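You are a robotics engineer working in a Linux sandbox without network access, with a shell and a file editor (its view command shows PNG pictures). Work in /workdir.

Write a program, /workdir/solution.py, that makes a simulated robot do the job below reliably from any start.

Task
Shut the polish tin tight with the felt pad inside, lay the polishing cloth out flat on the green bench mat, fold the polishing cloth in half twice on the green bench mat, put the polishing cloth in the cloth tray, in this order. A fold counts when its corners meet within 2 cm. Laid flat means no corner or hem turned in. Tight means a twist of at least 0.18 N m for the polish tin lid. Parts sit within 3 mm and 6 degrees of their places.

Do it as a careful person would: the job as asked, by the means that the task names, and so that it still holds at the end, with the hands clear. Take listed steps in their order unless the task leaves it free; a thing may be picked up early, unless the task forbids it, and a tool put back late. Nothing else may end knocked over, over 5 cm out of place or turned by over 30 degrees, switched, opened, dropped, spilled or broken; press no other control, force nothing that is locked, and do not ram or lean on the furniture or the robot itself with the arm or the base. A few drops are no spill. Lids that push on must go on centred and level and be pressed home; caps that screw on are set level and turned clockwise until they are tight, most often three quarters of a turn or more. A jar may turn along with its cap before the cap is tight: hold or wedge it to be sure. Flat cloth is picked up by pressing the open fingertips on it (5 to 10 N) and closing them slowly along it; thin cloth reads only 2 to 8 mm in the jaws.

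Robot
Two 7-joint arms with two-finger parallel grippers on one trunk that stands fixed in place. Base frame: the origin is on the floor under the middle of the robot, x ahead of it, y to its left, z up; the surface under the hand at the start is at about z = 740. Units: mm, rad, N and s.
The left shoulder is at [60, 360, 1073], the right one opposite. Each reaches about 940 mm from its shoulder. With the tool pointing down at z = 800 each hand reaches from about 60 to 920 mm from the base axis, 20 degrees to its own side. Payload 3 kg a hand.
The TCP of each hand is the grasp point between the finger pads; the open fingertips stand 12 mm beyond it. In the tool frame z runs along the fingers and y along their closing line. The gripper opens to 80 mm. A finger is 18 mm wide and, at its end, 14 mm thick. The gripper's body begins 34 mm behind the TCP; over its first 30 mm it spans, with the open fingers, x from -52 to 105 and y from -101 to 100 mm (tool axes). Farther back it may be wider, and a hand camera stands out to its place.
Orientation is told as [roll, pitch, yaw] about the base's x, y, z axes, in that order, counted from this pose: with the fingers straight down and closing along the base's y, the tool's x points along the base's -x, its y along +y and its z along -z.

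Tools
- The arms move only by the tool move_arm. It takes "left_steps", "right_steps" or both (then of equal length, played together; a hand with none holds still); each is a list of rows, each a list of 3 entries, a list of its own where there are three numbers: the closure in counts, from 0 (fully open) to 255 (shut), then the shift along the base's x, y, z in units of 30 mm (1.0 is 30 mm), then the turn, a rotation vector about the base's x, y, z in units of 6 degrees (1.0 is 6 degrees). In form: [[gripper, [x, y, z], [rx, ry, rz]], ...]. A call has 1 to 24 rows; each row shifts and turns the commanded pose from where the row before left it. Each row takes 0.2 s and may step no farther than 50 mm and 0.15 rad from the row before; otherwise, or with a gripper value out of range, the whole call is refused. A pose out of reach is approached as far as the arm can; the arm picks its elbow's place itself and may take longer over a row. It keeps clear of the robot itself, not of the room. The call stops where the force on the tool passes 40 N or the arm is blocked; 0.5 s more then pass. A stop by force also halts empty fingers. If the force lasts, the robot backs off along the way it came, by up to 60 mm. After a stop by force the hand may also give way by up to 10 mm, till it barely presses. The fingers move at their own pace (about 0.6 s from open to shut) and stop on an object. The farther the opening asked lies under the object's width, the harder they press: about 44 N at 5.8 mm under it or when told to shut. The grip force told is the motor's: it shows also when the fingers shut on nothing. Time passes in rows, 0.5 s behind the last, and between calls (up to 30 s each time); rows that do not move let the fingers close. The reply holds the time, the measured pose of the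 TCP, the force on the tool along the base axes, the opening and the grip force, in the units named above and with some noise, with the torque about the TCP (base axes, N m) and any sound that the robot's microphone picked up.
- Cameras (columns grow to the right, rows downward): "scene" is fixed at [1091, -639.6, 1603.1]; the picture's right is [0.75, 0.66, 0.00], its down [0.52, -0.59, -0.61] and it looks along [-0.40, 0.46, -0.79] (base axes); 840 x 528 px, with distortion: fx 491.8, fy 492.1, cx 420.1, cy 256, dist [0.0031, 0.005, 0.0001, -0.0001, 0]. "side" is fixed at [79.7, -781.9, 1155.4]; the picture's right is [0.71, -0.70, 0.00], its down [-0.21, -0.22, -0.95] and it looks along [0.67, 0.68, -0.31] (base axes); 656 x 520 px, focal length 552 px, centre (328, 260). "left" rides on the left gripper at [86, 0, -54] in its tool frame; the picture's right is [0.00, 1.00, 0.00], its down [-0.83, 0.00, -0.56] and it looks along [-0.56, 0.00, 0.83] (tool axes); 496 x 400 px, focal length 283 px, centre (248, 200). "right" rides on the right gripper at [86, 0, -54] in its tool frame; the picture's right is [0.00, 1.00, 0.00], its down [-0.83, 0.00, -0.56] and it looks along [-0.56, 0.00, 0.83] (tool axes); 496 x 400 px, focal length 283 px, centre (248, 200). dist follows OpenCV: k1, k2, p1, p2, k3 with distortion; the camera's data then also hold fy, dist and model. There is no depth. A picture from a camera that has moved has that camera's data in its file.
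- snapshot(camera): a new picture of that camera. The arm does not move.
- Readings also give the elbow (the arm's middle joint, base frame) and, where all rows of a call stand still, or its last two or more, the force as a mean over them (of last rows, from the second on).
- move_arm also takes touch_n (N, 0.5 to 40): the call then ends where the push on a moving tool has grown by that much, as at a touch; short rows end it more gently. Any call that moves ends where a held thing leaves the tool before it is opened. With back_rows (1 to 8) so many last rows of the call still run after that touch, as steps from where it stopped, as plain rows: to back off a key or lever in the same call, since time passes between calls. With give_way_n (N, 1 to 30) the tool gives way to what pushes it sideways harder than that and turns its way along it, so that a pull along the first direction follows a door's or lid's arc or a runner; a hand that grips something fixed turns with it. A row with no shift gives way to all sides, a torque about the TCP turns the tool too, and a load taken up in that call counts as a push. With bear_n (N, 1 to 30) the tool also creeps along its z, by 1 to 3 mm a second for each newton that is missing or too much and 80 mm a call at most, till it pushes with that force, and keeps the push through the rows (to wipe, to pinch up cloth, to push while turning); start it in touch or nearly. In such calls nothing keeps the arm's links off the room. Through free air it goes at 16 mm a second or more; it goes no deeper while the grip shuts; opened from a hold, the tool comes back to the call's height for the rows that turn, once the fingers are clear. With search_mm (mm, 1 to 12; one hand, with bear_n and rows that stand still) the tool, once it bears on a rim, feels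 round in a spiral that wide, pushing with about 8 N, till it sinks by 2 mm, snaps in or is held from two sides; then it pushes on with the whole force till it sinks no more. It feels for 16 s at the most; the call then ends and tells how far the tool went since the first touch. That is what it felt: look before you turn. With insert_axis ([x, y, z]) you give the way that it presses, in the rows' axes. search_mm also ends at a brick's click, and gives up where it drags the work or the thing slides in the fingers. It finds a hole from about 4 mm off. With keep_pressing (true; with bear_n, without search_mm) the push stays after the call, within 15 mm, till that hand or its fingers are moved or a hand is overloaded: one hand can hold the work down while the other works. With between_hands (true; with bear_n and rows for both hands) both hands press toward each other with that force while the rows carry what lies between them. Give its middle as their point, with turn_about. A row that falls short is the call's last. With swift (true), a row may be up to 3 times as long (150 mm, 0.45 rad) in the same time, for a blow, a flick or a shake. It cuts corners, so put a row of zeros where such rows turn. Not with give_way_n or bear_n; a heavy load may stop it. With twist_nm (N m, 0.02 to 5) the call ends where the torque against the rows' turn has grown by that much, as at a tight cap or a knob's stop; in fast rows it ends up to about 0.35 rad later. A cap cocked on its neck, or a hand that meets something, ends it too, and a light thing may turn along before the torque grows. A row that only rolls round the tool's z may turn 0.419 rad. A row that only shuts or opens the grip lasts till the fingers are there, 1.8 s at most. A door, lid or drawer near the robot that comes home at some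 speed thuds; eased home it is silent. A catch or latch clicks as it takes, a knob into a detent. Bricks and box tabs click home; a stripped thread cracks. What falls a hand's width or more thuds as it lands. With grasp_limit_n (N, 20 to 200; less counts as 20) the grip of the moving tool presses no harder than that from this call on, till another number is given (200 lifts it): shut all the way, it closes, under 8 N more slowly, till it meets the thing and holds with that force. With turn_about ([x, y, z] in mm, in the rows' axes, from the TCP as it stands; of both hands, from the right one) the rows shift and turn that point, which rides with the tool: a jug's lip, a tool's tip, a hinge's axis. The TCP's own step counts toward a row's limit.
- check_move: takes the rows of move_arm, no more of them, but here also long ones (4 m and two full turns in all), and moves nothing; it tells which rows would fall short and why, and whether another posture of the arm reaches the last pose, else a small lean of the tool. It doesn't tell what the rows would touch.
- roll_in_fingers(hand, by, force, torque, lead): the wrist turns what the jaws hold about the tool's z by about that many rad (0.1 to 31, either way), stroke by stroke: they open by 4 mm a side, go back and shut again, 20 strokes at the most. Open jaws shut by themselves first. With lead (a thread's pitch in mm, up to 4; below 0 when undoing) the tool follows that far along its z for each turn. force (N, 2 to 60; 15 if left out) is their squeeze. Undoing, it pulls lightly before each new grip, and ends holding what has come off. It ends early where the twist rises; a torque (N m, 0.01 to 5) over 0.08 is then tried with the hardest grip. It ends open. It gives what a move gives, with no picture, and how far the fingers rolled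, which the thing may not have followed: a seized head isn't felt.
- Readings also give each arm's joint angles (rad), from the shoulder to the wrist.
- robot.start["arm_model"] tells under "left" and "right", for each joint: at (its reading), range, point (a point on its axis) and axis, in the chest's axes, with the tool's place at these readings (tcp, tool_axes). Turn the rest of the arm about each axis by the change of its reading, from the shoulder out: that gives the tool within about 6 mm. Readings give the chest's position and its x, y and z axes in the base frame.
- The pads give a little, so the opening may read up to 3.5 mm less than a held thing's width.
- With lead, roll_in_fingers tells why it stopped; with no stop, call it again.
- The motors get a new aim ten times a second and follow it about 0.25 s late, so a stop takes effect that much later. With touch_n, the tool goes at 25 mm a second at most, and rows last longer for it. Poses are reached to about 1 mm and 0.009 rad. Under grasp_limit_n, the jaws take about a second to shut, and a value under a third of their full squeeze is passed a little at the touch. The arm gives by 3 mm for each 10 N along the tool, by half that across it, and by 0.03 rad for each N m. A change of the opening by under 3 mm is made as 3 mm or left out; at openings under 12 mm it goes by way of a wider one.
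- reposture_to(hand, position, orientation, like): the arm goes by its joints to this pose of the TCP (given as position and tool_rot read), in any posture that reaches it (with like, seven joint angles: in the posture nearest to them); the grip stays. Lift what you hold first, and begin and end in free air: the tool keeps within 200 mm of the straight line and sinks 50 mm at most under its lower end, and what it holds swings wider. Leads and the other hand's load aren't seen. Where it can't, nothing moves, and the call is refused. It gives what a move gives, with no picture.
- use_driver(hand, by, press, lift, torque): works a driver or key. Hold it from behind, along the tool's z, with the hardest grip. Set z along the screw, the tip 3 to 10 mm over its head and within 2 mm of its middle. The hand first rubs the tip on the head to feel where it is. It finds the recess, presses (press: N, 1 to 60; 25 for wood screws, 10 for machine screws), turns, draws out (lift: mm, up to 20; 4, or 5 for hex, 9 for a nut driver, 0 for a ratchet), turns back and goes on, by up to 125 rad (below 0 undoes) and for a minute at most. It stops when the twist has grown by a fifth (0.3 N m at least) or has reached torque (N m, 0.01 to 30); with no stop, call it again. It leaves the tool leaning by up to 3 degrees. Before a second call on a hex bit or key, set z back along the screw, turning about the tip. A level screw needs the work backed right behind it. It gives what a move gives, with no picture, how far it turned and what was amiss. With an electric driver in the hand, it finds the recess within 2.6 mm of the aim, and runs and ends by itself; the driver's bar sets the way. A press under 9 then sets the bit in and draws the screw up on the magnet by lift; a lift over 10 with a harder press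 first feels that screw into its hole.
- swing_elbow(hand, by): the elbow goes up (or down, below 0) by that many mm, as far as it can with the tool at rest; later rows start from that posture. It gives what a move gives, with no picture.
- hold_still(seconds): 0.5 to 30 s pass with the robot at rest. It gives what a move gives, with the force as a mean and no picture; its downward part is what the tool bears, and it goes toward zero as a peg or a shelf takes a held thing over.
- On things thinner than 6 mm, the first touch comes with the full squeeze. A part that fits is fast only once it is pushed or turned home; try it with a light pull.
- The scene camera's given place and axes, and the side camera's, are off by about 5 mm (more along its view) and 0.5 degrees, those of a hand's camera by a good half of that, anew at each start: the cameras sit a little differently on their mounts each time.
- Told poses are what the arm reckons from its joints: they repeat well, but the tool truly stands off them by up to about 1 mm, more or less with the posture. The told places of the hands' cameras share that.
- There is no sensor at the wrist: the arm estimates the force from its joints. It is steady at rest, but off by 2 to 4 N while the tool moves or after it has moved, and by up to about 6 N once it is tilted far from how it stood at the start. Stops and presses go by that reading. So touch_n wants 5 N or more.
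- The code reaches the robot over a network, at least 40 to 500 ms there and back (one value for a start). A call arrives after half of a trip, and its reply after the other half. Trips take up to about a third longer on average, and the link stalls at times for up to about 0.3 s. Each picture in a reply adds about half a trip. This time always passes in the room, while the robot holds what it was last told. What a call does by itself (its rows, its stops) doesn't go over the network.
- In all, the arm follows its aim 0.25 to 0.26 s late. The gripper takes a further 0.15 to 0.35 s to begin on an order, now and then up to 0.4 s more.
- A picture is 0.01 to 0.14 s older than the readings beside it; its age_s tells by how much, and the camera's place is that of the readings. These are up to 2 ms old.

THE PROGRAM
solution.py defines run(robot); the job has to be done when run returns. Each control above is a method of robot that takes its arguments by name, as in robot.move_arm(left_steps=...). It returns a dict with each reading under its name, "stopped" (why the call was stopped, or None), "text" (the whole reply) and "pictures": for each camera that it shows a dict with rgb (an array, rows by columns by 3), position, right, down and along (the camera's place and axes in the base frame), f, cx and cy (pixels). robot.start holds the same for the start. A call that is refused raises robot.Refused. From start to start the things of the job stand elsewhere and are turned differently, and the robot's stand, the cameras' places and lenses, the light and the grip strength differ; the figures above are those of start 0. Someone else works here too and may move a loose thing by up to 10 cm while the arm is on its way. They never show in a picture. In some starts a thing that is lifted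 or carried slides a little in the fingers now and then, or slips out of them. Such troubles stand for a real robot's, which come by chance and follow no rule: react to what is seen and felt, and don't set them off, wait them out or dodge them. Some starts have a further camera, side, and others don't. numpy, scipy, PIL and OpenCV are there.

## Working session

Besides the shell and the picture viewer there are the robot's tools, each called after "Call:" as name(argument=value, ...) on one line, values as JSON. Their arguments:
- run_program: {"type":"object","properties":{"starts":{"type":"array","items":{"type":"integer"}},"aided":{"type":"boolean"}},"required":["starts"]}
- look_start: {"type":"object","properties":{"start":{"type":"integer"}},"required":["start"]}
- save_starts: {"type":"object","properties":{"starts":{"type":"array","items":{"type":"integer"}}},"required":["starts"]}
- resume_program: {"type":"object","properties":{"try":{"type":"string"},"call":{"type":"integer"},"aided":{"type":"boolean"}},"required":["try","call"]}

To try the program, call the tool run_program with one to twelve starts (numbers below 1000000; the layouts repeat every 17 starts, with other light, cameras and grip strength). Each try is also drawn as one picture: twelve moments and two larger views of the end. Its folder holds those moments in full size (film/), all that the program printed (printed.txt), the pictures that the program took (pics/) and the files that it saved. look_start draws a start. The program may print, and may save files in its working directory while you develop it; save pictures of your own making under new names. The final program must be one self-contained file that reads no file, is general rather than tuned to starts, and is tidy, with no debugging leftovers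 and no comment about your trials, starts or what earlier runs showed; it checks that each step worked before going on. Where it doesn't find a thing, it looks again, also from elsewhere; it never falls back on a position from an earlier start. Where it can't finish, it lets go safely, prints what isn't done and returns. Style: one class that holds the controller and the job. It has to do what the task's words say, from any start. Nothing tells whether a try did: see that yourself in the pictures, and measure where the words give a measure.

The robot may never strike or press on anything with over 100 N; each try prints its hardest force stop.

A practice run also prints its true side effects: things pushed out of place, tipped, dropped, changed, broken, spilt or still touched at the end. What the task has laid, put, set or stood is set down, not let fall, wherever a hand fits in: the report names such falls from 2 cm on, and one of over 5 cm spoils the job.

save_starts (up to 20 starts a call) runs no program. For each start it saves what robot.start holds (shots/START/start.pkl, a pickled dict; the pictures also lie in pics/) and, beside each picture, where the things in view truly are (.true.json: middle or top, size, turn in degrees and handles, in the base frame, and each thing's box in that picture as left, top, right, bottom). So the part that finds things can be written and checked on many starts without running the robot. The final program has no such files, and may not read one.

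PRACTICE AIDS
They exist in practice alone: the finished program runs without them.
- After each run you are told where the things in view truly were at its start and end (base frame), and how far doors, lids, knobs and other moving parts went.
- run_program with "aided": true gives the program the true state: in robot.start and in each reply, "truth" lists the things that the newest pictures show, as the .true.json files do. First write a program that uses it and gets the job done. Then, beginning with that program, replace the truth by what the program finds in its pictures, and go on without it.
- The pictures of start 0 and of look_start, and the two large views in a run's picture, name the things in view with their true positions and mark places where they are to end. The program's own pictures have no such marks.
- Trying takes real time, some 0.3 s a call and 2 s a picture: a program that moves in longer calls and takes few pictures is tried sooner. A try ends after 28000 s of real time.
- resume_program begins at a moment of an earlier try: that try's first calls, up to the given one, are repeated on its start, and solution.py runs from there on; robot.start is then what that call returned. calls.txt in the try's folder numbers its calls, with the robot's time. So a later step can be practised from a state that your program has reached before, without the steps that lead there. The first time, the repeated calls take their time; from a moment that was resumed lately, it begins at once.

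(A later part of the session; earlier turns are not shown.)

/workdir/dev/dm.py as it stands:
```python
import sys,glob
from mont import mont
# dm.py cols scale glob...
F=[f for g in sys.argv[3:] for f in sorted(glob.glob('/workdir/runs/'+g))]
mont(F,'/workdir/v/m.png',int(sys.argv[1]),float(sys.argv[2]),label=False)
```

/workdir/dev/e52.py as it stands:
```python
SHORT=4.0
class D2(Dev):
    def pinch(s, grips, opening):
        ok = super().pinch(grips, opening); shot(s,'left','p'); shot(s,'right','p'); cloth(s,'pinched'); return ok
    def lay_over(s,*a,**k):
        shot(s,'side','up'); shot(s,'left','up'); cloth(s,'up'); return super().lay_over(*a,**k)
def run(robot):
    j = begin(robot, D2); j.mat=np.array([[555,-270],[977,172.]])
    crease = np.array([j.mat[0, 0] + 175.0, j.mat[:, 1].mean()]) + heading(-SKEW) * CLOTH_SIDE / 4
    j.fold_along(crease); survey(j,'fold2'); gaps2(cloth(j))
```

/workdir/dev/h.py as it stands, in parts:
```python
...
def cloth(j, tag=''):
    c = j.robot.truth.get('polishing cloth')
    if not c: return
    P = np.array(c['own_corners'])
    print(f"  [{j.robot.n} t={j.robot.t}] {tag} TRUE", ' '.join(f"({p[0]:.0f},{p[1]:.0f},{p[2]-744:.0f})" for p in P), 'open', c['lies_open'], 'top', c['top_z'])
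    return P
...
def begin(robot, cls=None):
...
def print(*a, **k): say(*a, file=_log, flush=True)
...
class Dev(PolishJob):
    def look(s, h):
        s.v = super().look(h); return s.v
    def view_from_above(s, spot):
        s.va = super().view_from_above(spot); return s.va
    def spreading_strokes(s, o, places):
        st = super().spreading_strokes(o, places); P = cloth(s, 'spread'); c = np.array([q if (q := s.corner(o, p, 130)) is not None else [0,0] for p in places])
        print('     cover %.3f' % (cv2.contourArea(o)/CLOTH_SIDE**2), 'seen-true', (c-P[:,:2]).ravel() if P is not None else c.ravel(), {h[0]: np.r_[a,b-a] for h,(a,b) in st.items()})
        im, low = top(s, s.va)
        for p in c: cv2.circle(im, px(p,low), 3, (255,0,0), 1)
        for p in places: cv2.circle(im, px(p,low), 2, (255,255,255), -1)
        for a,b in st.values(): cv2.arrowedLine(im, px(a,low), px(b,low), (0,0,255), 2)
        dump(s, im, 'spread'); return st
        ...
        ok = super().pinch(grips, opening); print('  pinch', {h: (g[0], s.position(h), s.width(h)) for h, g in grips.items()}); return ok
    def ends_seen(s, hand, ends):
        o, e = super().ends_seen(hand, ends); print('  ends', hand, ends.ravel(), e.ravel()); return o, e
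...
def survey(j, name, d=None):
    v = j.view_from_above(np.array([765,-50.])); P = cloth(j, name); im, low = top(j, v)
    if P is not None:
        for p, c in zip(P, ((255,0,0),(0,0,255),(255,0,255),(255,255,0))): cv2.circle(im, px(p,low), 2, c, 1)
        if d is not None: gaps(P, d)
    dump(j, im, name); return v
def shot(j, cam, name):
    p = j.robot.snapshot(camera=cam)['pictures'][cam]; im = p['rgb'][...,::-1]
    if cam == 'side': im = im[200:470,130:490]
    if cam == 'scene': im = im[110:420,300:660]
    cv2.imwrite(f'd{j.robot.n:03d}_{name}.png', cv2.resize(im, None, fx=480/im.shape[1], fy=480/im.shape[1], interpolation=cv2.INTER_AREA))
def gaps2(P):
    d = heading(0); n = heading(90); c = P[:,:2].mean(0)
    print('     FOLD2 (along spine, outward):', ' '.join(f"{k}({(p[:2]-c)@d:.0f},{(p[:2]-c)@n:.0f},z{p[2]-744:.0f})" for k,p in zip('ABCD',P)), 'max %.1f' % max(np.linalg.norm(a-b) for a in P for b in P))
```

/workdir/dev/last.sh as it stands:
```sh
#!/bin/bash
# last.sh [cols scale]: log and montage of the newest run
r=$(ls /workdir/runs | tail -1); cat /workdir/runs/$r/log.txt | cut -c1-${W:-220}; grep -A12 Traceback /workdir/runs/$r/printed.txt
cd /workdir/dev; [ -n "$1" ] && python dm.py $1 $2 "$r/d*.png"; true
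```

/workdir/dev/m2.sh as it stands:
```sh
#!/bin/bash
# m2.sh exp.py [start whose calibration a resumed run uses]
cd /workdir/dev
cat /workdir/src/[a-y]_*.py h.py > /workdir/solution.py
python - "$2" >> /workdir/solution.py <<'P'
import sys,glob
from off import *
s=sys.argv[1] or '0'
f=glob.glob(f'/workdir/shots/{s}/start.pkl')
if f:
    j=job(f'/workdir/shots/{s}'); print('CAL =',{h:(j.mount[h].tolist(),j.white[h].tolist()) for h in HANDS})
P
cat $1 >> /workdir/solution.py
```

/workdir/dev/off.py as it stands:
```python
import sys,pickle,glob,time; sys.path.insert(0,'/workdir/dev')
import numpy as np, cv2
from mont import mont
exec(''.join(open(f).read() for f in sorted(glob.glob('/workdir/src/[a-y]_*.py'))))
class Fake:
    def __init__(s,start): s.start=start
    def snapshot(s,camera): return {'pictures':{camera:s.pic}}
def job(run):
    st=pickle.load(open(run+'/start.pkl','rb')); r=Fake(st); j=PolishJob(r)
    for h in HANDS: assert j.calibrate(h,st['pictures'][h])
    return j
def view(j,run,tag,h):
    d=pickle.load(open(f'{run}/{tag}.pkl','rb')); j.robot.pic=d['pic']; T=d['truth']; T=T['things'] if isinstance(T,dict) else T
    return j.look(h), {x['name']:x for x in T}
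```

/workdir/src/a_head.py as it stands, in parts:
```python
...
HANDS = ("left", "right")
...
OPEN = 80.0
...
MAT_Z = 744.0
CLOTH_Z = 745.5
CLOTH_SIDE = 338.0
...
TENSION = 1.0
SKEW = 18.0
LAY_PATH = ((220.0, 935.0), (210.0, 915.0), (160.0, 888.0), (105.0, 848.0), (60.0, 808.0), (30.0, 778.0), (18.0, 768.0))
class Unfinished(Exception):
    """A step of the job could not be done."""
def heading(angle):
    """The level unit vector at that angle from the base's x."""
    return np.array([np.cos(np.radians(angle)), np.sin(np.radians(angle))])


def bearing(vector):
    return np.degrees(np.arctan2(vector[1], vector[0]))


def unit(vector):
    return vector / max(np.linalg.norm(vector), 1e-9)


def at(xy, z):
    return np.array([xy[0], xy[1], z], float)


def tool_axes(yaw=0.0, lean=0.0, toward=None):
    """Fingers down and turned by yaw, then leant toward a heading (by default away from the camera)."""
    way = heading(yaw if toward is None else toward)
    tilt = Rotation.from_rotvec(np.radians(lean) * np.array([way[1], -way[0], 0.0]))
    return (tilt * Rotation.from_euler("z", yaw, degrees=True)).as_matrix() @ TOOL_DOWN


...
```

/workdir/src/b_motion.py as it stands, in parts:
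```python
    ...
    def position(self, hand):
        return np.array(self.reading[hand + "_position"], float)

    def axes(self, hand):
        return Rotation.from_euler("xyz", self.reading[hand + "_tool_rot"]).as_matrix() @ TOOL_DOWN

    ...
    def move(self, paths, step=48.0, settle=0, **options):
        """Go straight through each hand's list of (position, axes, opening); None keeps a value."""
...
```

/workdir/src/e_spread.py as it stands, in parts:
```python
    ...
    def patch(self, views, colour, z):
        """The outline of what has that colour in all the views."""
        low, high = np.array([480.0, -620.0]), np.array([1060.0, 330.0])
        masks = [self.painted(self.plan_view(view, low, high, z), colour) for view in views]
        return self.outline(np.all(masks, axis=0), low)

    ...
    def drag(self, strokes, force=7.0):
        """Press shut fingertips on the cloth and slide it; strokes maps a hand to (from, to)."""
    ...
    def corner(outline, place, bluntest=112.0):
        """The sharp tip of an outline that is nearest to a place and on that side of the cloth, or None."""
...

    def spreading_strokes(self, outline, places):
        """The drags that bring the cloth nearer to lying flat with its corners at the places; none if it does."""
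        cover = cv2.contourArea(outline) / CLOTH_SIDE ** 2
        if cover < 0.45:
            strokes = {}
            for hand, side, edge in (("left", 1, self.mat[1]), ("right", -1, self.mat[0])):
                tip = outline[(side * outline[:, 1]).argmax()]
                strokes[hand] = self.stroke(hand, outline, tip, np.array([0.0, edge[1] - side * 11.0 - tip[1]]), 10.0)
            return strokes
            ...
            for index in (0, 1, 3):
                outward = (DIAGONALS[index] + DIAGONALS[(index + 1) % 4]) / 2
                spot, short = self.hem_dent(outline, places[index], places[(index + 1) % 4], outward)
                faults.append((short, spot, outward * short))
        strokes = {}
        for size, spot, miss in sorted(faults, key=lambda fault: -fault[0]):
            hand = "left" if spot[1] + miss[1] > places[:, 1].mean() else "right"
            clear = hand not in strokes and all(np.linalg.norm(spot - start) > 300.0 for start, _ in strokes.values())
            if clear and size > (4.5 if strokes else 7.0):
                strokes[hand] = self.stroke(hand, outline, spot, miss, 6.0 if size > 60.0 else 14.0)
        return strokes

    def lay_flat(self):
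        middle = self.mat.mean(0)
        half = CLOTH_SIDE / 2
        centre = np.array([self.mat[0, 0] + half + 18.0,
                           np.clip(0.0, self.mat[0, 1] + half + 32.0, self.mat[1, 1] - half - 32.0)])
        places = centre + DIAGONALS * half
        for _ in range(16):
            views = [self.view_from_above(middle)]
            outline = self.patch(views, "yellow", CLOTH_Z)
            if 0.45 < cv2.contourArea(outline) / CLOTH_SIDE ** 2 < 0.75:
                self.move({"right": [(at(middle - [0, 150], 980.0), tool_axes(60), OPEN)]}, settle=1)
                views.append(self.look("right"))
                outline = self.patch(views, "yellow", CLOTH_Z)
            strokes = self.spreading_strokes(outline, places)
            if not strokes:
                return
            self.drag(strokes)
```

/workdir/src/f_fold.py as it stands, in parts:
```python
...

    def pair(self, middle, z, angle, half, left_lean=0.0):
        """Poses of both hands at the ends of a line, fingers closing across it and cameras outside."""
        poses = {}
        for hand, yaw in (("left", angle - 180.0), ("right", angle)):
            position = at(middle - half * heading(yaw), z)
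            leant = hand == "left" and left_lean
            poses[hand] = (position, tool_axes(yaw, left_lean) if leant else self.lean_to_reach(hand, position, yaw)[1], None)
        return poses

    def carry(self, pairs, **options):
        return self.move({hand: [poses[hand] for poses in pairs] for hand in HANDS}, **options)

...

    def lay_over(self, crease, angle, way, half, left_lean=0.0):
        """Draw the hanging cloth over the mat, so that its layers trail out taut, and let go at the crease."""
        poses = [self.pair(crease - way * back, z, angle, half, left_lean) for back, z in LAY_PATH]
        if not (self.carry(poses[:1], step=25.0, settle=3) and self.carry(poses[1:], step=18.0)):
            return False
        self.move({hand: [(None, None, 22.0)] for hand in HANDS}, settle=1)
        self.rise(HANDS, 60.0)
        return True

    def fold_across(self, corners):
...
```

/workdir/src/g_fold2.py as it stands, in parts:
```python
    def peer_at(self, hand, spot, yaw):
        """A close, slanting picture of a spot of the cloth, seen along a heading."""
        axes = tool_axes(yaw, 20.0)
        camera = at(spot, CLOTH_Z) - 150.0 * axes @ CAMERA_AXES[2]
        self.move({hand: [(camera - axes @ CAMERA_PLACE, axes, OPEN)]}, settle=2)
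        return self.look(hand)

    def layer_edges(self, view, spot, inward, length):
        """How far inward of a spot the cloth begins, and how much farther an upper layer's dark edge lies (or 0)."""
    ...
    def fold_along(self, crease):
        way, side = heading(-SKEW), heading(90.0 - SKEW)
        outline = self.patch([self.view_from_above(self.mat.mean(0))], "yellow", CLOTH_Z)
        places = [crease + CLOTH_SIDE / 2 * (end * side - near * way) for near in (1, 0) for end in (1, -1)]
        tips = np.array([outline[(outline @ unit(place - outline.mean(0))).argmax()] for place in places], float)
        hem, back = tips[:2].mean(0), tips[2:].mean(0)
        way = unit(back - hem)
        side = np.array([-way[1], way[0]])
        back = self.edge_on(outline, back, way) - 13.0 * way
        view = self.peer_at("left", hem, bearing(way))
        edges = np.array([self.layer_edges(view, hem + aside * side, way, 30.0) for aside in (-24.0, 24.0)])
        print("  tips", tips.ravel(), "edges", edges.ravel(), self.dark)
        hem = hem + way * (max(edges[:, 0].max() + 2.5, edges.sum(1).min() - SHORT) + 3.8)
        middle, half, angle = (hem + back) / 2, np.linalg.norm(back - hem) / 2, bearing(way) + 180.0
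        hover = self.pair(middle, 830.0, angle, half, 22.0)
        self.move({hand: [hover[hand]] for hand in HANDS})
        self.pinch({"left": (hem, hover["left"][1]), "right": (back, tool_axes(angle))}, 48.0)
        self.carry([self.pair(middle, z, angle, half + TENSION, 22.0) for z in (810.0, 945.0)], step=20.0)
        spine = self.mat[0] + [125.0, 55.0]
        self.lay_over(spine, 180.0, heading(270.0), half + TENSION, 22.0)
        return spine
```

Call:
resume_program(try="061_start3", call=76, aided=true)

```text
start 3: the program ran to its end; ended at 169 s after 16 calls; force stops 0; side effects: polish cloth is still touched; picture: runs/064_start3/film.png
truly, at the start (base frame, mm): polish tin middle [674.0, 214.0, 760.0], turned -89.0 degrees; felt pad middle [747.0, 285.0, 746.0], turned -83.0 degrees; polish tin lid middle [827.0, 219.0, 746.0], turned -91.0 degrees; polishing cloth middle [765.0, -29.0, 759.0], its own corners [[660.0, 30.0, 745.0], [696.0, -147.0, 745.0], [853.0, -96.0, 745.0], [822.0, 88.0, 745.0]], 33% lying open; green bench mat top [765.0, -50.0, 744.0], turned -90.0 degrees; cloth tray top [765.0, -415.0, 744.0], turned -90.0 degrees; cloth tray middle [765.0, -415.0, 755.0], turned -90.0 degrees
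truly, at the end (base frame, mm): felt pad middle [747.0, 285.0, 746.0], turned -83.0 degrees; polish tin lid middle [827.0, 219.0, 746.0], turned -91.0 degrees; polishing cloth middle [685.0, 199.0, 804.0], its own corners [[627.0, 348.0, 780.0], [613.0, 337.0, 779.0], [705.0, 24.0, 745.0], [764.0, 69.0, 747.0]], 27% lying open; green bench mat top [765.0, -50.0, 744.0], turned -90.0 degrees; cloth tray top [765.0, -415.0, 744.0], turned -90.0 degrees
```

```bash
cd /workdir/dev; ./last.sh 3 0.9
```

```text
  tips [ 715.  152.  604. -182.  873.   91.  759. -240.] edges [-11.9  12.8 -13.8  16.5] 0.09999998
  pinch {'left': (array([660.1, -15.2]), array([661.7, -15.1, 759.7]), 2.9), 'right': (array([797.5, -67.5]), array([799.2, -67.1, 759.1]), 4.6)}
  [10 t=158.4] pinched TRUE (702,134,3) (607,-158,2) (609,-171,1) (710,132,1) open 0.47 top 787.0
  [13 t=161.2] up TRUE (647,1,30) (661,-26,28) (700,-56,1) (774,8,1) open 0.12 top 942.0
  [14] stop=None ('l', [619.6, -0.1, 937.1], [4.2, 0.2, 0.6], 2.9) ('r', [772.2, -24.6, 936.4], [-3.1, -0.6, -0.9], 2.1) right hand OOR: row 3 (row 3: the arm would meet the other arm; short by 13.0 mm and 0.052 rad)
  [16 t=169.0] fold2 TRUE (629,348,37) (614,337,34) (705,24,1) (764,69,3) open 0.27 top 939.0
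  [16 t=169.0]  TRUE (629,348,37) (614,337,34) (705,24,1) (764,69,3) open 0.27 top 939.0
     FOLD2 (along spine, outward): A(-49,154,z37) B(-64,142,z34) C(27,-170,z1) D(86,-126,z3) max 334.7
```

View /workdir/v/m.png

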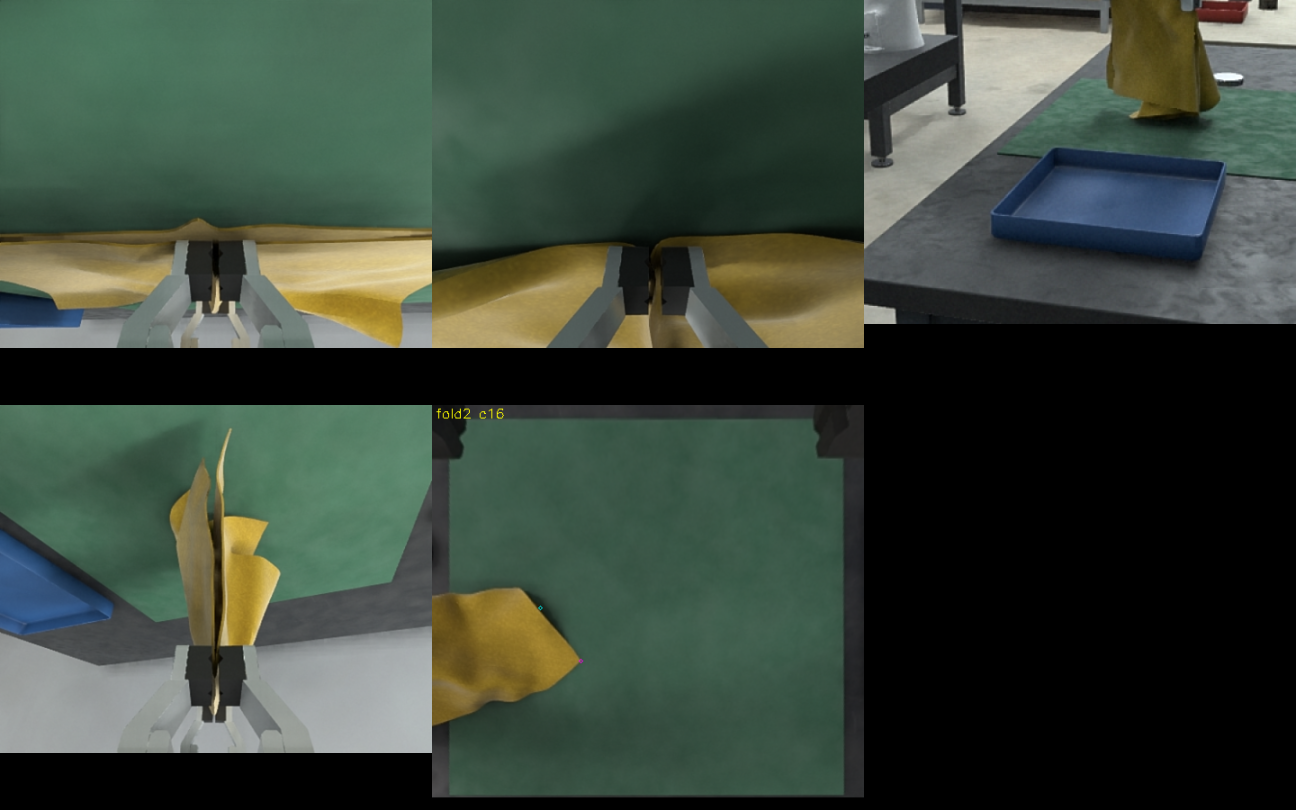

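```bash
cd /workdir/dev; cat > e53.py <<'E'
def chk(j, poses):
    rows = {}
    for h in HANDS:
        p, R = j.position(h), j.axes(h); rr = []
        for q in poses:
            q, Q, _ = q[h]; rr.append([255, ((q-p)/30).tolist(), (Rot(Q@R.T)/np.radians(6)).tolist()]); p, R = q, Q
        rows[h+'_steps'] = rr
    return j.robot.check_move(**rows)['text']
Rot = lambda M: Rotation.from_matrix(M).as_rotvec()
def pair2(middle, z, angle, half, ll, roll):
    return {'left': (at(middle + half*heading(angle), z), tool_axes(angle-180, ll), None),
            'right': (at(middle - half*heading(angle), z), tool_axes(angle, roll, angle-90), None)}
SHORT=8.5
class D2(Dev):
    def pinch(s, grips, opening):
        for h in HANDS: super().pinch({h: grips[h]}, opening); shot(s,h,'p'); cloth(s,'pinched')
    def lay_over(s,spine,angle,way,half,ll):
        shot(s,'side','up'); shot(s,'left','up'); cloth(s,'up')
        for angle in (156,162,170):
            for ll in (22,28):
                for roll in (0,10,20):
                    way=heading(angle+90); spine=np.array([685,-205.])
                    t=chk(s,[pair2(spine-way*b,z,angle,half,ll,roll) for b,z in LAY_PATH[::2]])
                    print(angle,ll,roll,t.replace('\n',' | ')[:330])
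def run(robot):
    j = begin(robot, D2); j.mat=np.array([[555,-270],[977,172.]])
    crease = np.array([j.mat[0, 0] + 175.0, j.mat[:, 1].mean()]) + heading(-SKEW) * CLOTH_SIDE / 4
    j.fold_along(crease)
E
./m2.sh e53.py 3
```

```text
(no output)
```

Call:
resume_program(try="061_start3", call=76, aided=true)

```text
start 3: the program ran to its end; ended at 162 s after 34 calls; force stops 1, the hardest at 40 N; side effects: polish cloth is still touched; picture: runs/065_start3/film.png
truly, at the start (base frame, mm): polish tin middle [674.0, 214.0, 760.0], turned -89.0 degrees; felt pad middle [747.0, 285.0, 746.0], turned -83.0 degrees; polish tin lid middle [827.0, 219.0, 746.0], turned -91.0 degrees; polishing cloth middle [765.0, -29.0, 759.0], its own corners [[660.0, 30.0, 745.0], [696.0, -147.0, 745.0], [853.0, -96.0, 745.0], [822.0, 88.0, 745.0]], 33% lying open; green bench mat top [765.0, -50.0, 744.0], turned -90.0 degrees; cloth tray top [765.0, -415.0, 744.0], turned -90.0 degrees; cloth tray middle [765.0, -415.0, 755.0], turned -90.0 degrees
truly, at the end (base frame, mm): polish tin middle [674.0, 214.0, 760.0], turned -89.0 degrees; felt pad middle [747.0, 285.0, 746.0], turned -83.0 degrees; polish tin lid middle [827.0, 219.0, 746.0], turned -91.0 degrees; polishing cloth middle [679.0, -25.0, 831.0], its own corners [[586.0, -12.0, 797.0], [601.0, -19.0, 793.0], [605.0, -16.0, 782.0], [598.0, -14.0, 789.0]], 15% lying open; green bench mat top [765.0, -50.0, 744.0], turned -90.0 degrees; cloth tray top [765.0, -415.0, 744.0], turned -90.0 degrees; cloth tray middle [765.0, -415.0, 755.0], turned -90.0 degrees
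```

```bash
cd /workdir/dev; W=300 ./last.sh 4 0.8
```

```text
  tips [ 715.  152.  604. -182.  873.   91.  759. -240.] edges [-11.8  13.2 -13.8  16.2] 0.09999998
  pinch {'left': (array([656.4, -13.8]), array([656.9, -15.6, 759.9]), 3.4)}
  [9 t=154.9] pinched TRUE (686,137,2) (593,-154,2) (594,-159,1) (702,130,1) open 0.49 top 761.0
  [12] stop=stopped in row 2 (left hand): the force on the tool passed i ('r', [798.4, -68.1, 765.0], [-1.4, -3.1, 0.2], 47.7) stops so far: 1, the hardest at 40 N
  pinch {'right': (array([797.5, -67.5]), array([798.4, -68.1, 765. ]), 47.7)}
  [13 t=158.0] pinched TRUE (686,137,2) (592,-152,2) (594,-158,1) (702,130,1) open 0.49 top 761.0
  [16 t=160.7] up TRUE (586,-14,53) (600,-19,49) (604,-17,38) (597,-15,45) open 0.15 top 942.0
156 22 0 right hand would fall short: row 1, 2 (row 1: the arm would meet the other arm; short by 40.0 mm and 0.052 rad; another posture of the arm reaches the last pose)
156 22 10 right hand would fall short: row 1 (row 1: the arm is stretched; short by 28.0 mm and 0.07 rad; another posture of the arm reaches the last pose)
156 22 20 every row is in reach
156 28 0 right hand would fall short: row 1, 2 (row 1: the arm is stretched; short by 40.0 mm and 0.052 rad; another posture of the arm reaches the last pose)
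156 28 10 right hand would fall short: row 1 (row 1: the arm is stretched; short by 28.0 mm and 0.07 rad; another posture of the arm reaches the last pose)
156 28 20 every row is in reach
162 22 0 left hand would fall short: row 2 (row 2: the arm would meet the other arm; short by 51.0 mm and 0.0 rad; another posture of the arm reaches the last pose) | right hand would fall short: row 1, 2 (row 1: the arm is stretched; short by 35.0 mm and 0.052 rad; another posture of the arm reache
162 22 10 right hand would fall short: row 1 (row 1: the arm is stretched; short by 18.0 mm and 0.052 rad; another posture of the arm reaches the last pose)
162 22 20 every row is in reach
162 28 0 right hand would fall short: row 1, 2 (row 1: the arm is stretched; short by 35.0 mm and 0.052 rad; another posture of the arm reaches the last pose)
162 28 10 right hand would fall short: row 1 (row 1: the arm is stretched; short by 18.0 mm and 0.052 rad; another posture of the arm reaches the last pose)
162 28 20 every row is in reach
170 22 0 left hand would fall short: row 2 (row 2: the arm would meet the other arm; short by 51.0 mm and 0.0 rad; another posture of the arm reaches the last pose) | right hand would fall short: row 1, 2 (row 1: the arm would meet the other arm; short by 47.0 mm and 0.14 rad; another posture of the
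170 22 10 every row is in reach
170 22 20 every row is in reach
170 28 0 right hand would fall short: row 1 (row 1: the arm is stretched; short by 28.0 mm and 0.087 rad; another posture of the arm reaches the last pose)
170 28 10 every row is in reach
170 28 20 every row is in reach
```

View /workdir/v/m.png

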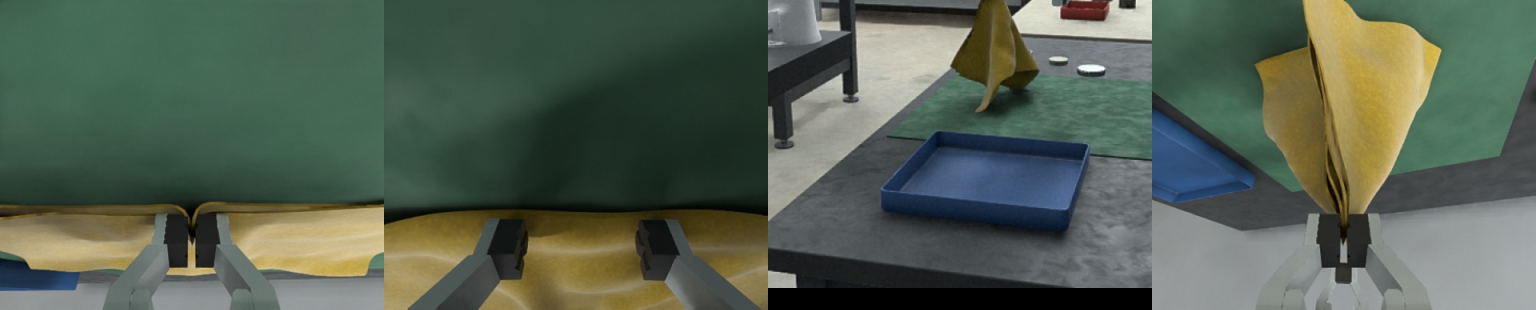

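```bash
cd /workdir/dev; python - <<'E'
p='/workdir/src/f_fold.py'; s=open(p).read()
a=s.index("    def pair("); b=s.index("    def carry(")
s=s[:a]+'''    def pair(self, middle, z, angle, half, lean=0.0, trail=0.0):
        """Poses of both hands at the ends of a line, fingers closing across it and cameras outside.

        The left wrist leans outward and the right one aside, which keeps the arms apart on a short line.
        """
        left, right = at(middle + half * heading(angle), z), at(middle - half * heading(angle), z)
        return {"left": (left, tool_axes(angle - 180.0, lean), None),
                "right": (right, tool_axes(angle, trail, angle - 90.0), None)}

'''+s[b:]
s=s.replace("def lay_over(self, crease, angle, way, half, left_lean=0.0):","def lay_over(self, crease, angle, way, half, *leans):").replace("half, left_lean) for back","half, *leans) for back")
open(p,'w').write(s)
p='/workdir/src/g_fold2.py'; s=open(p).read()
s=s.replace("self.carry([self.pair(middle, z, angle, half + TENSION, 22.0) for z in (810.0, 945.0)], step=20.0)","self.carry([self.pair(middle, z, angle, half + TENSION, 22.0, trail) for z, trail in ((810.0, 0.0), (945.0, 15.0))], step=20.0)")
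s=s.replace("spine = self.mat[0] + [125.0, 55.0]","spine = self.mat[0] + [130.0, 60.0]")
s=s.replace("self.lay_over(spine, 180.0, heading(270.0), half + TENSION, 22.0)","self.lay_over(spine, 172.0, heading(262.0), half + TENSION, 22.0, 18.0)")
open(p,'w').write(s)
E
sed -i 's/^SHORT=4.0/SHORT=8.5/' e52.py; ./m2.sh e52.py 3
```

```text
(no output)
```

Call:
resume_program(try="061_start3", call=76, aided=true)

```text
start 3: the program ran to its end; ended at 175 s after 19 calls; force stops 0; side effects: none; picture: runs/066_start3/film.png
truly, at the start (base frame, mm): polish tin middle [674.0, 214.0, 760.0], turned -89.0 degrees; felt pad middle [747.0, 285.0, 746.0], turned -83.0 degrees; polish tin lid middle [827.0, 219.0, 746.0], turned -91.0 degrees; polishing cloth middle [765.0, -29.0, 759.0], its own corners [[660.0, 30.0, 745.0], [696.0, -147.0, 745.0], [853.0, -96.0, 745.0], [822.0, 88.0, 745.0]], 33% lying open; green bench mat top [765.0, -50.0, 744.0], turned -90.0 degrees; cloth tray top [765.0, -415.0, 744.0], turned -90.0 degrees; cloth tray middle [765.0, -415.0, 755.0], turned -90.0 degrees
truly, at the end (base frame, mm): polish tin middle [674.0, 214.0, 760.0], turned -89.0 degrees; felt pad middle [747.0, 285.0, 746.0], turned -83.0 degrees; polish tin lid middle [827.0, 219.0, 746.0], turned -91.0 degrees; polishing cloth middle [700.0, -120.0, 749.0], its own corners [[613.0, -27.0, 748.0], [640.0, -35.0, 745.0], [637.0, -33.0, 746.0], [632.0, -28.0, 748.0]], 28% lying open; green bench mat top [765.0, -50.0, 744.0], turned -90.0 degrees; cloth tray top [765.0, -415.0, 744.0], turned -90.0 degrees
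```

```bash
cd /workdir/dev; W=300 ./last.sh 3 0.8
```

```text
  tips [ 715.  152.  604. -182.  873.   91.  759. -240.] edges [-11.8  13.2 -13.8  16.5] 0.09999998
  pinch {'left': (array([656.4, -13.8]), array([657.7, -13.9, 759.9]), 6.6), 'right': (array([797.5, -67.5]), array([798.8, -66.3, 759.2]), 2.6)}
  [10 t=158.6] pinched TRUE (704,136,3) (607,-155,2) (608,-163,1) (709,130,1) open 0.46 top 786.0
  [13 t=161.4] up TRUE (657,-11,26) (661,-31,26) (662,-30,26) (669,-21,24) open 0.09 top 943.0
  [19 t=175.1] fold2 TRUE (613,-27,4) (640,-35,1) (637,-33,2) (632,-28,4) open 0.28 top 776.0
  [19 t=175.1]  TRUE (613,-27,4) (640,-35,1) (637,-33,2) (632,-28,4) open 0.28 top 776.0
     FOLD2 (along spine, outward): A(-18,4,z4) B(10,-4,z1) C(6,-2,z2) D(2,3,z4) max 28.3
```

View /workdir/v/m.png

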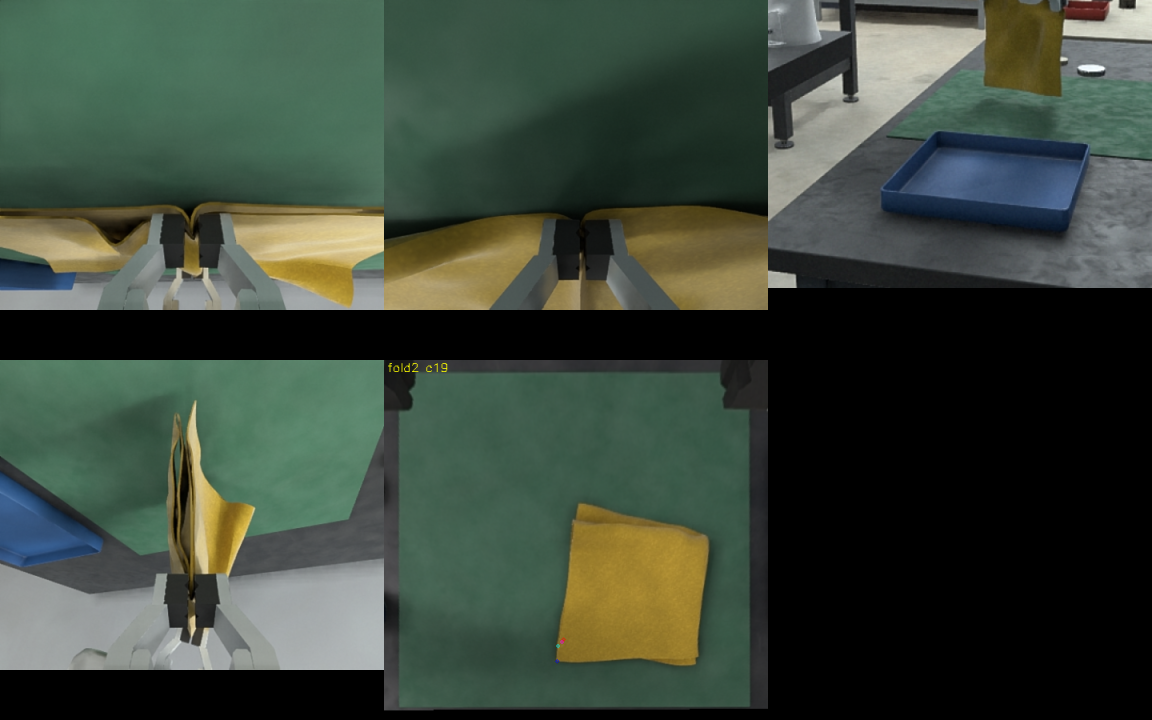

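```bash
cd /workdir/dev; tail -9 ../runs/066_start3/calls.txt; cat > e54.py <<'E'
def st(j,tag,angle):
    P=np.array(j.robot.truth['polishing cloth']['own_corners']); d=heading(angle-180); n=heading(angle-90); L=j.position('left')
    print(tag,' '.join(f"{k}({(p[:2]-L[:2])@d:.0f},{(p[:2]-L[:2])@n:.0f},z{p[2]-744:.0f})" for k,p in zip('ABCD',P)))
def run(robot):
    j = begin(robot, Dev); j.mat=np.array([[555,-270],[977,172.]])
    half=np.linalg.norm(j.position('left')-j.position('right'))/2; print(half)
    spine=j.mat[0]+[130,60.]; way=heading(262)
    shot(j,'left','s'); st(j,'start',159)
    for i,(b,z) in enumerate(LAY_PATH):
        j.carry([j.pair(spine-way*b,z,172,half,22,18)],step=18,settle=2*(i==0))
        shot(j,'left','s'); st(j,f'{b} {z}',172)
        if i in (0,2,3,4): shot(j,'right','r')
E
./m2.sh e54.py 3
```

```text
87 161.4 s move_arm
88 161.4 s snapshot
89 161.5 s snapshot
90 163.3 s move_arm
91 167.5 s move_arm
92 168.8 s move_arm
93 169.9 s move_arm
94 175.1 s move_arm
95 175.1 s snapshot
```

Call:
resume_program(try="066_start3", call=89, aided=true)

```text
start 3: the program ran to its end; ended at 172 s after 19 calls; force stops 0; side effects: polish cloth is still touched; picture: runs/067_start3/film.png
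truly, at the start (base frame, mm): polish tin middle [674.0, 214.0, 760.0], turned -89.0 degrees; felt pad middle [747.0, 285.0, 746.0], turned -83.0 degrees; polish tin lid middle [827.0, 219.0, 746.0], turned -91.0 degrees; polishing cloth middle [765.0, -29.0, 759.0], its own corners [[660.0, 30.0, 745.0], [696.0, -147.0, 745.0], [853.0, -96.0, 745.0], [822.0, 88.0, 745.0]], 33% lying open; green bench mat top [765.0, -50.0, 744.0], turned -90.0 degrees; cloth tray top [765.0, -415.0, 744.0], turned -90.0 degrees; cloth tray middle [765.0, -415.0, 755.0], turned -90.0 degrees
truly, at the end (base frame, mm): polish tin middle [674.0, 214.0, 760.0], turned -89.0 degrees; felt pad middle [747.0, 285.0, 746.0], turned -83.0 degrees; polish tin lid middle [827.0, 219.0, 746.0], turned -91.0 degrees; polishing cloth middle [700.0, -120.0, 750.0], its own corners [[615.0, -28.0, 749.0], [638.0, -35.0, 745.0], [637.0, -35.0, 746.0], [633.0, -29.0, 748.0]], 27% lying open; green bench mat top [765.0, -50.0, 744.0], turned -90.0 degrees; cloth tray top [765.0, -415.0, 744.0], turned -90.0 degrees; cloth tray middle [765.0, -415.0, 755.0], turned -90.0 degrees
```

```bash
cd /workdir/dev; W=300 ./last.sh 4 0.75
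```

```text
76.45568978172909
start A(1,12,z26) B(14,-3,z26) C(13,-1,z26) D(16,6,z24)
220.0 935.0 A(-1,18,z23) B(13,-14,z21) C(12,-12,z21) D(14,11,z20)
210.0 915.0 A(-0,15,z3) B(13,-15,z2) C(13,-13,z2) D(16,5,z1)
160.0 888.0 A(-3,54,z1) B(15,33,z1) C(13,41,z1) D(12,50,z1)
105.0 848.0 A(-7,113,z4) B(14,89,z1) C(12,96,z2) D(8,108,z2)
60.0 808.0 A(-11,142,z5) B(13,127,z1) C(12,130,z2) D(8,142,z3)
30.0 778.0 A(-18,151,z5) B(6,140,z1) C(5,141,z2) D(-1,151,z4)
18.0 768.0 A(-18,153,z5) B(5,149,z1) C(4,149,z2) D(-0,154,z4)
```

View /workdir/v/m.png

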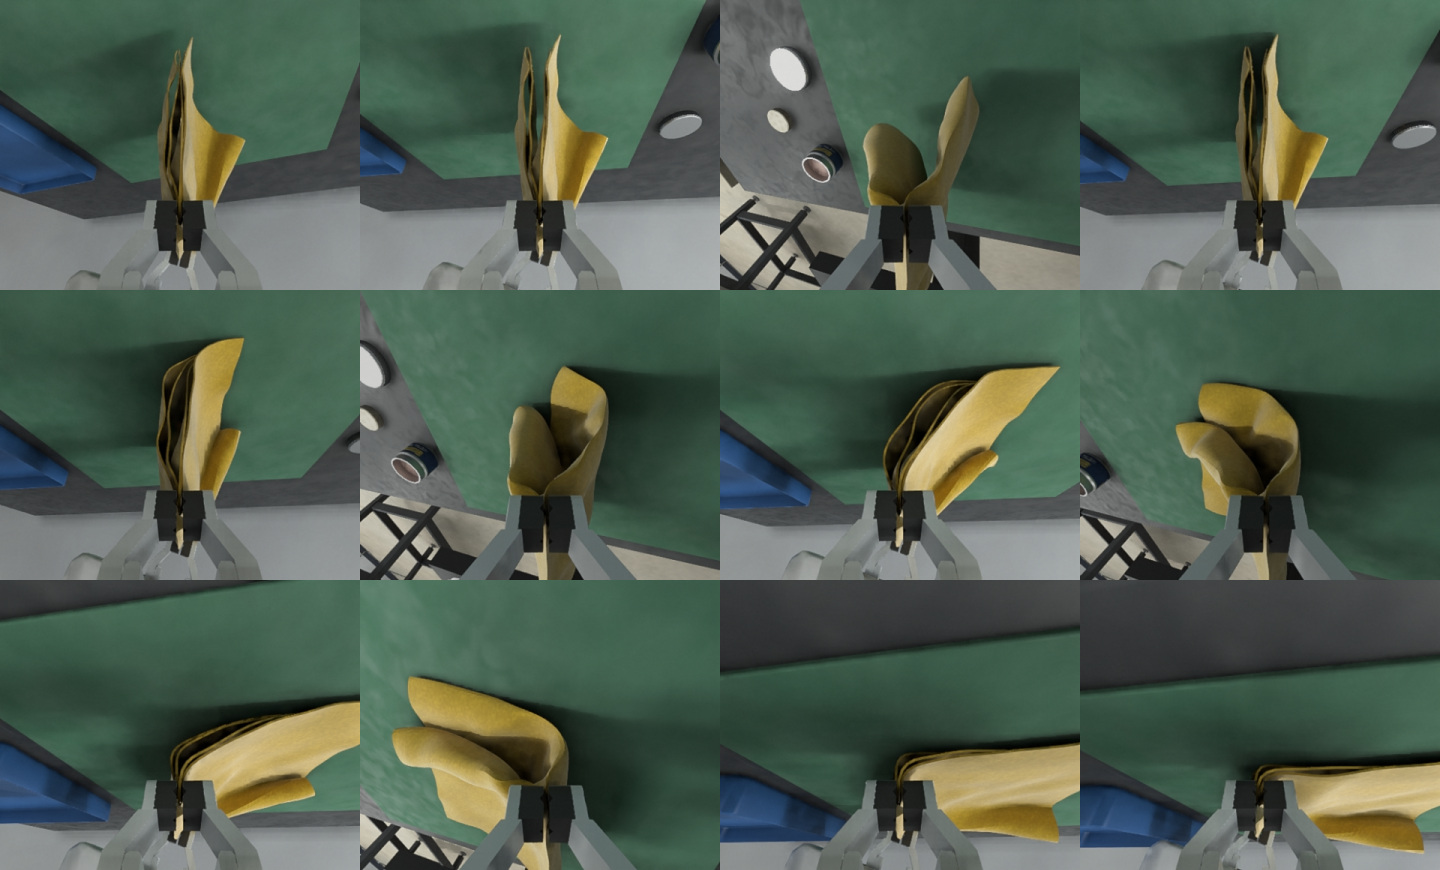

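```bash
cd /workdir/dev; python - <<'E'
p='/workdir/src/e_spread.py'; s=open(p).read()
s=s.replace("def spreading_strokes(self, outline, places):","def spreading_strokes(self, outline, places, slack):")
s=s.replace("if clear and size > (4.5 if strokes else 7.0):","if clear and size > (4.5 if strokes else slack):")
a=s.index("        for _ in range(16):")
s=s[:a]+'''        for attempt in range(30):
            views = [self.view_from_above(middle)]
            outline = self.patch(views, "yellow", CLOTH_Z)
            if 0.45 < cv2.contourArea(outline) / CLOTH_SIDE ** 2 < 0.75:
                self.move({"right": [(at(middle - [0, 150], 980.0), tool_axes(60), OPEN)]}, settle=1)
                views.append(self.look("right"))
                outline = self.patch(views, "yellow", CLOTH_Z)
            strokes = self.spreading_strokes(outline, places, np.interp(attempt, [13, 25], [7.0, 14.0]))
            if not strokes:
                return np.array([self.corner(outline, place) for place in places])
            self.drag(strokes)
        raise Unfinished("the cloth does not lie flat")
'''
open(p,'w').write(s)
p='/workdir/src/g_fold2.py'; s=open(p).read()
a=s.index('        view = self.peer_at("left"'); b=s.index("        middle, half, angle =")
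s=s[:a]+'''        for _ in range(3):
            view = self.peer_at("left", hem, bearing(way))
            edges = np.array([self.layer_edges(view, hem + aside * side, way, 30.0) for aside in (-26.0, 26.0)])
            lower, upper = edges[:, 0].max(), edges.sum(1).min()
            print("  tips", tips.ravel(), "edges", edges.ravel(), self.dark)
            if upper - lower > 10.5:
                break
            start = hem + way * (upper + 16.0)
            self.drag({"left": (start, start + way * (15.0 - upper + lower))})
        hem = hem + way * (max(lower + 3.5, upper - 8.5) + 3.8)
'''+s[b:]
open(p,'w').write(s)
p='h.py'; s=open(p).read()
s=s.replace("def spreading_strokes(s, o, places):","def spreading_strokes(s, o, places, slack):").replace("super().spreading_strokes(o, places)","super().spreading_strokes(o, places, slack)")
s=s.replace("d = heading(0); n = heading(90); c = P","d = heading(-8); n = heading(82); c = P")
s=s.replace("    def ends_seen(s","""    def lay_over(s, crease, angle, *a):
        P = np.array(s.robot.snapshot(camera='left') and s.robot.truth['polishing cloth']['own_corners']) if s.robot.truth else np.zeros((4,3))
        L = s.position('left'); d = unit((s.position('right') - L)[:2]); n = np.array([-d[1], d[0]])
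        print(f'  [{s.robot.n}] HANG', ' '.join(f"{k}({(p[:2]-L[:2])@d:.0f},{(p[:2]-L[:2])@n:.0f},z{p[2]-744:.0f})" for k,p in zip('ABCD',P)))
        return super().lay_over(crease, angle, *a)
    def ends_seen(s""")
open(p,'w').write(s)
E
cat > e55.py <<'E'
def run(robot):
    j = begin(robot, Dev)
    o=j.patch([j.view_from_above(np.array([765,-50.]))],'green',MAT_Z); j.mat=np.array([o.min(0),o.max(0)],float)
    c=j.lay_flat(); F=j.fold_across(c); survey(j,'fold1',heading(-SKEW))
    j.fold_along(F); survey(j,'fold2'); gaps2(cloth(j))
E
./m2.sh e55.py 3
```

```text
(no output)
```

Call:
run_program(starts=[0,1,2,4,5,6], aided=true)

```text
start 0: the program crashed; ended at 355 s after 180 calls; force stops 9, the hardest at 40 N; side effects: none; picture: runs/068_start0/film.png
truly, at the start (base frame, mm): polish tin middle [675.0, 250.0, 760.0], turned -78.0 degrees; felt pad middle [795.0, 379.0, 746.0], turned -65.0 degrees; polish tin lid middle [816.0, 239.0, 746.0], turned -101.0 degrees; polishing cloth middle [765.0, -29.0, 759.0], its own corners [[660.0, 30.0, 745.0], [696.0, -147.0, 745.0], [853.0, -97.0, 745.0], [822.0, 87.0, 745.0]], 33% lying open; green bench mat top [765.0, -50.0, 744.0], turned -90.0 degrees; cloth tray top [765.0, -415.0, 744.0], turned -90.0 degrees; cloth tray middle [765.0, -415.0, 755.0], turned -90.0 degrees
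truly, at the end (base frame, mm): polish tin middle [675.0, 250.0, 760.0], turned -78.0 degrees; felt pad middle [795.0, 379.0, 746.0], turned -65.0 degrees; polish tin lid middle [816.0, 239.0, 746.0], turned -101.0 degrees; polishing cloth middle [757.0, -7.0, 751.0], its own corners [[572.0, 137.0, 746.0], [679.0, -35.0, 771.0], [887.0, -195.0, 745.0], [907.0, 136.0, 745.0]], 68% lying open; green bench mat top [765.0, -50.0, 744.0], turned -90.0 degrees; cloth tray top [765.0, -415.0, 744.0], turned -90.0 degrees; cloth tray middle [765.0, -415.0, 755.0], turned -90.0 degrees
Traceback (most recent call last):
  File "solution.py", line 563, in run
    c=j.lay_flat(); F=j.fold_across(c); survey(j,'fold1',heading(-SKEW))
  File "solution.py", line 360, in lay_flat
    raise Unfinished("the cloth does not lie flat")
<run_path>.Unfinished: the cloth does not lie flat

start 1: the program ran to its end; ended at 158 s after 83 calls; force stops 0; side effects: none; picture: runs/068_start1/film.png
truly, at the start (base frame, mm): polish tin middle [687.0, 235.0, 760.0], turned -112.0 degrees; felt pad middle [807.0, 321.0, 746.0], turned -122.0 degrees; polish tin lid middle [805.0, 237.0, 746.0], turned -76.0 degrees; polishing cloth middle [765.0, -29.0, 759.0], its own corners [[660.0, 30.0, 745.0], [696.0, -147.0, 745.0], [853.0, -96.0, 745.0], [822.0, 88.0, 745.0]], 33% lying open; green bench mat top [765.0, -50.0, 744.0], turned -90.0 degrees; cloth tray top [765.0, -415.0, 744.0], turned -90.0 degrees
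truly, at the end (base frame, mm): polish tin middle [687.0, 235.0, 760.0], turned -112.0 degrees; felt pad middle [807.0, 321.0, 746.0], turned -122.0 degrees; polish tin lid middle [805.0, 237.0, 746.0], turned -76.0 degrees; polishing cloth middle [697.0, 236.0, 760.0], its own corners [[589.0, 333.0, 765.0], [757.0, 116.0, 747.0], [747.0, 96.0, 745.0], [644.0, 320.0, 741.0]], 31% lying open; green bench mat top [765.0, -50.0, 744.0], turned -90.0 degrees; cloth tray top [765.0, -415.0, 744.0], turned -90.0 degrees

start 2: the program ran to its end; ended at 198 s after 108 calls; force stops 1, the hardest at 45 N; side effects: none; picture: runs/068_start2/film.png
truly, at the start (base frame, mm): polish tin middle [633.0, 241.0, 760.0], turned -107.0 degrees; felt pad middle [719.0, 248.0, 746.0], turned -114.0 degrees; polish tin lid middle [827.0, 230.0, 746.0], turned -102.0 degrees; polishing cloth middle [765.0, -29.0, 759.0], its own corners [[660.0, 30.0, 745.0], [696.0, -147.0, 745.0], [853.0, -96.0, 745.0], [822.0, 88.0, 745.0]], 33% lying open; green bench mat top [765.0, -50.0, 744.0], turned -90.0 degrees; cloth tray top [765.0, -415.0, 744.0], turned -90.0 degrees; cloth tray middle [765.0, -415.0, 755.0], turned -90.0 degrees
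truly, at the end (base frame, mm): polish tin middle [633.0, 241.0, 760.0], turned -107.0 degrees; felt pad middle [720.0, 249.0, 746.0], turned -113.0 degrees; polish tin lid middle [827.0, 230.0, 746.0], turned -102.0 degrees; polishing cloth middle [690.0, 219.0, 759.0], its own corners [[592.0, 284.0, 745.0], [754.0, 74.0, 749.0], [747.0, 51.0, 745.0], [616.0, 299.0, 741.0]], 36% lying open; green bench mat top [765.0, -50.0, 744.0], turned -90.0 degrees; cloth tray top [765.0, -415.0, 744.0], turned -90.0 degrees

start 4: the program ran to its end; ended at 193 s after 103 calls; force stops 0; side effects: none; picture: runs/068_start4/film.png
truly, at the start (base frame, mm): polish tin middle [658.0, 248.0, 760.0], turned -102.0 degrees; felt pad middle [732.0, 352.0, 746.0], turned -63.0 degrees; polish tin lid middle [756.0, 230.0, 746.0], turned -118.0 degrees; polishing cloth middle [765.0, -29.0, 759.0], its own corners [[660.0, 30.0, 745.0], [696.0, -147.0, 745.0], [853.0, -96.0, 745.0], [822.0, 88.0, 745.0]], 33% lying open; green bench mat top [765.0, -50.0, 744.0], turned -90.0 degrees; cloth tray top [765.0, -415.0, 744.0], turned -90.0 degrees; cloth tray middle [765.0, -415.0, 755.0], turned -90.0 degrees
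truly, at the end (base frame, mm): polish tin middle [658.0, 248.0, 760.0], turned -102.0 degrees; felt pad middle [732.0, 352.0, 746.0], turned -63.0 degrees; polish tin lid middle [756.0, 230.0, 746.0], turned -118.0 degrees; polishing cloth middle [687.0, 232.0, 762.0], its own corners [[594.0, 285.0, 747.0], [750.0, 99.0, 749.0], [749.0, 88.0, 745.0], [654.0, 299.0, 743.0]], 32% lying open; green bench mat top [765.0, -50.0, 744.0], turned -90.0 degrees; cloth tray top [765.0, -415.0, 744.0], turned -90.0 degrees

start 5: the program ran to its end; ended at 298 s after 128 calls; force stops 0; side effects: none; picture: runs/068_start5/film.png
truly, at the start (base frame, mm): polish tin middle [634.0, 258.0, 760.0], turned -80.0 degrees; felt pad middle [857.0, 350.0, 746.0], turned -60.0 degrees; polish tin lid middle [848.0, 232.0, 746.0], turned -92.0 degrees; polishing cloth middle [765.0, -29.0, 759.0], its own corners [[660.0, 30.0, 745.0], [696.0, -147.0, 745.0], [853.0, -96.0, 745.0], [822.0, 88.0, 745.0]], 33% lying open; green bench mat top [765.0, -50.0, 744.0], turned -90.0 degrees; cloth tray top [765.0, -415.0, 744.0], turned -90.0 degrees; cloth tray middle [765.0, -415.0, 755.0], turned -90.0 degrees
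truly, at the end (base frame, mm): polish tin middle [634.0, 258.0, 760.0], turned -80.0 degrees; felt pad middle [857.0, 350.0, 746.0], turned -60.0 degrees; polish tin lid middle [848.0, 232.0, 746.0], turned -92.0 degrees; polishing cloth middle [701.0, 223.0, 760.0], its own corners [[614.0, 336.0, 763.0], [763.0, 117.0, 749.0], [756.0, 94.0, 745.0], [641.0, 309.0, 742.0]], 27% lying open; green bench mat top [765.0, -50.0, 744.0], turned -90.0 degrees; cloth tray top [765.0, -415.0, 744.0], turned -90.0 degrees

start 6: the program ran to its end; ended at 332 s after 170 calls; force stops 1, the hardest at 40 N; side effects: none; picture: runs/068_start6/film.png
truly, at the start (base frame, mm): polish tin middle [665.0, 236.0, 760.0], turned -109.0 degrees; felt pad middle [769.0, 316.0, 746.0], turned -82.0 degrees; polish tin lid middle [804.0, 225.0, 746.0], turned -89.0 degrees; polishing cloth middle [765.0, -29.0, 759.0], its own corners [[660.0, 30.0, 745.0], [696.0, -147.0, 745.0], [853.0, -96.0, 745.0], [822.0, 88.0, 745.0]], 33% lying open; green bench mat top [765.0, -50.0, 744.0], turned -90.0 degrees; cloth tray top [765.0, -415.0, 744.0], turned -90.0 degrees; cloth tray middle [765.0, -415.0, 755.0], turned -90.0 degrees
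truly, at the end (base frame, mm): polish tin middle [665.0, 236.0, 760.0], turned -109.0 degrees; felt pad middle [769.0, 316.0, 746.0], turned -82.0 degrees; polish tin lid middle [804.0, 225.0, 746.0], turned -89.0 degrees; polishing cloth middle [680.0, 213.0, 759.0], its own corners [[586.0, 327.0, 741.0], [750.0, 81.0, 747.0], [745.0, 63.0, 745.0], [627.0, 331.0, 741.0]], 36% lying open; green bench mat top [765.0, -50.0, 744.0], turned -90.0 degrees; cloth tray top [765.0, -415.0, 744.0], turned -90.0 degrees
```

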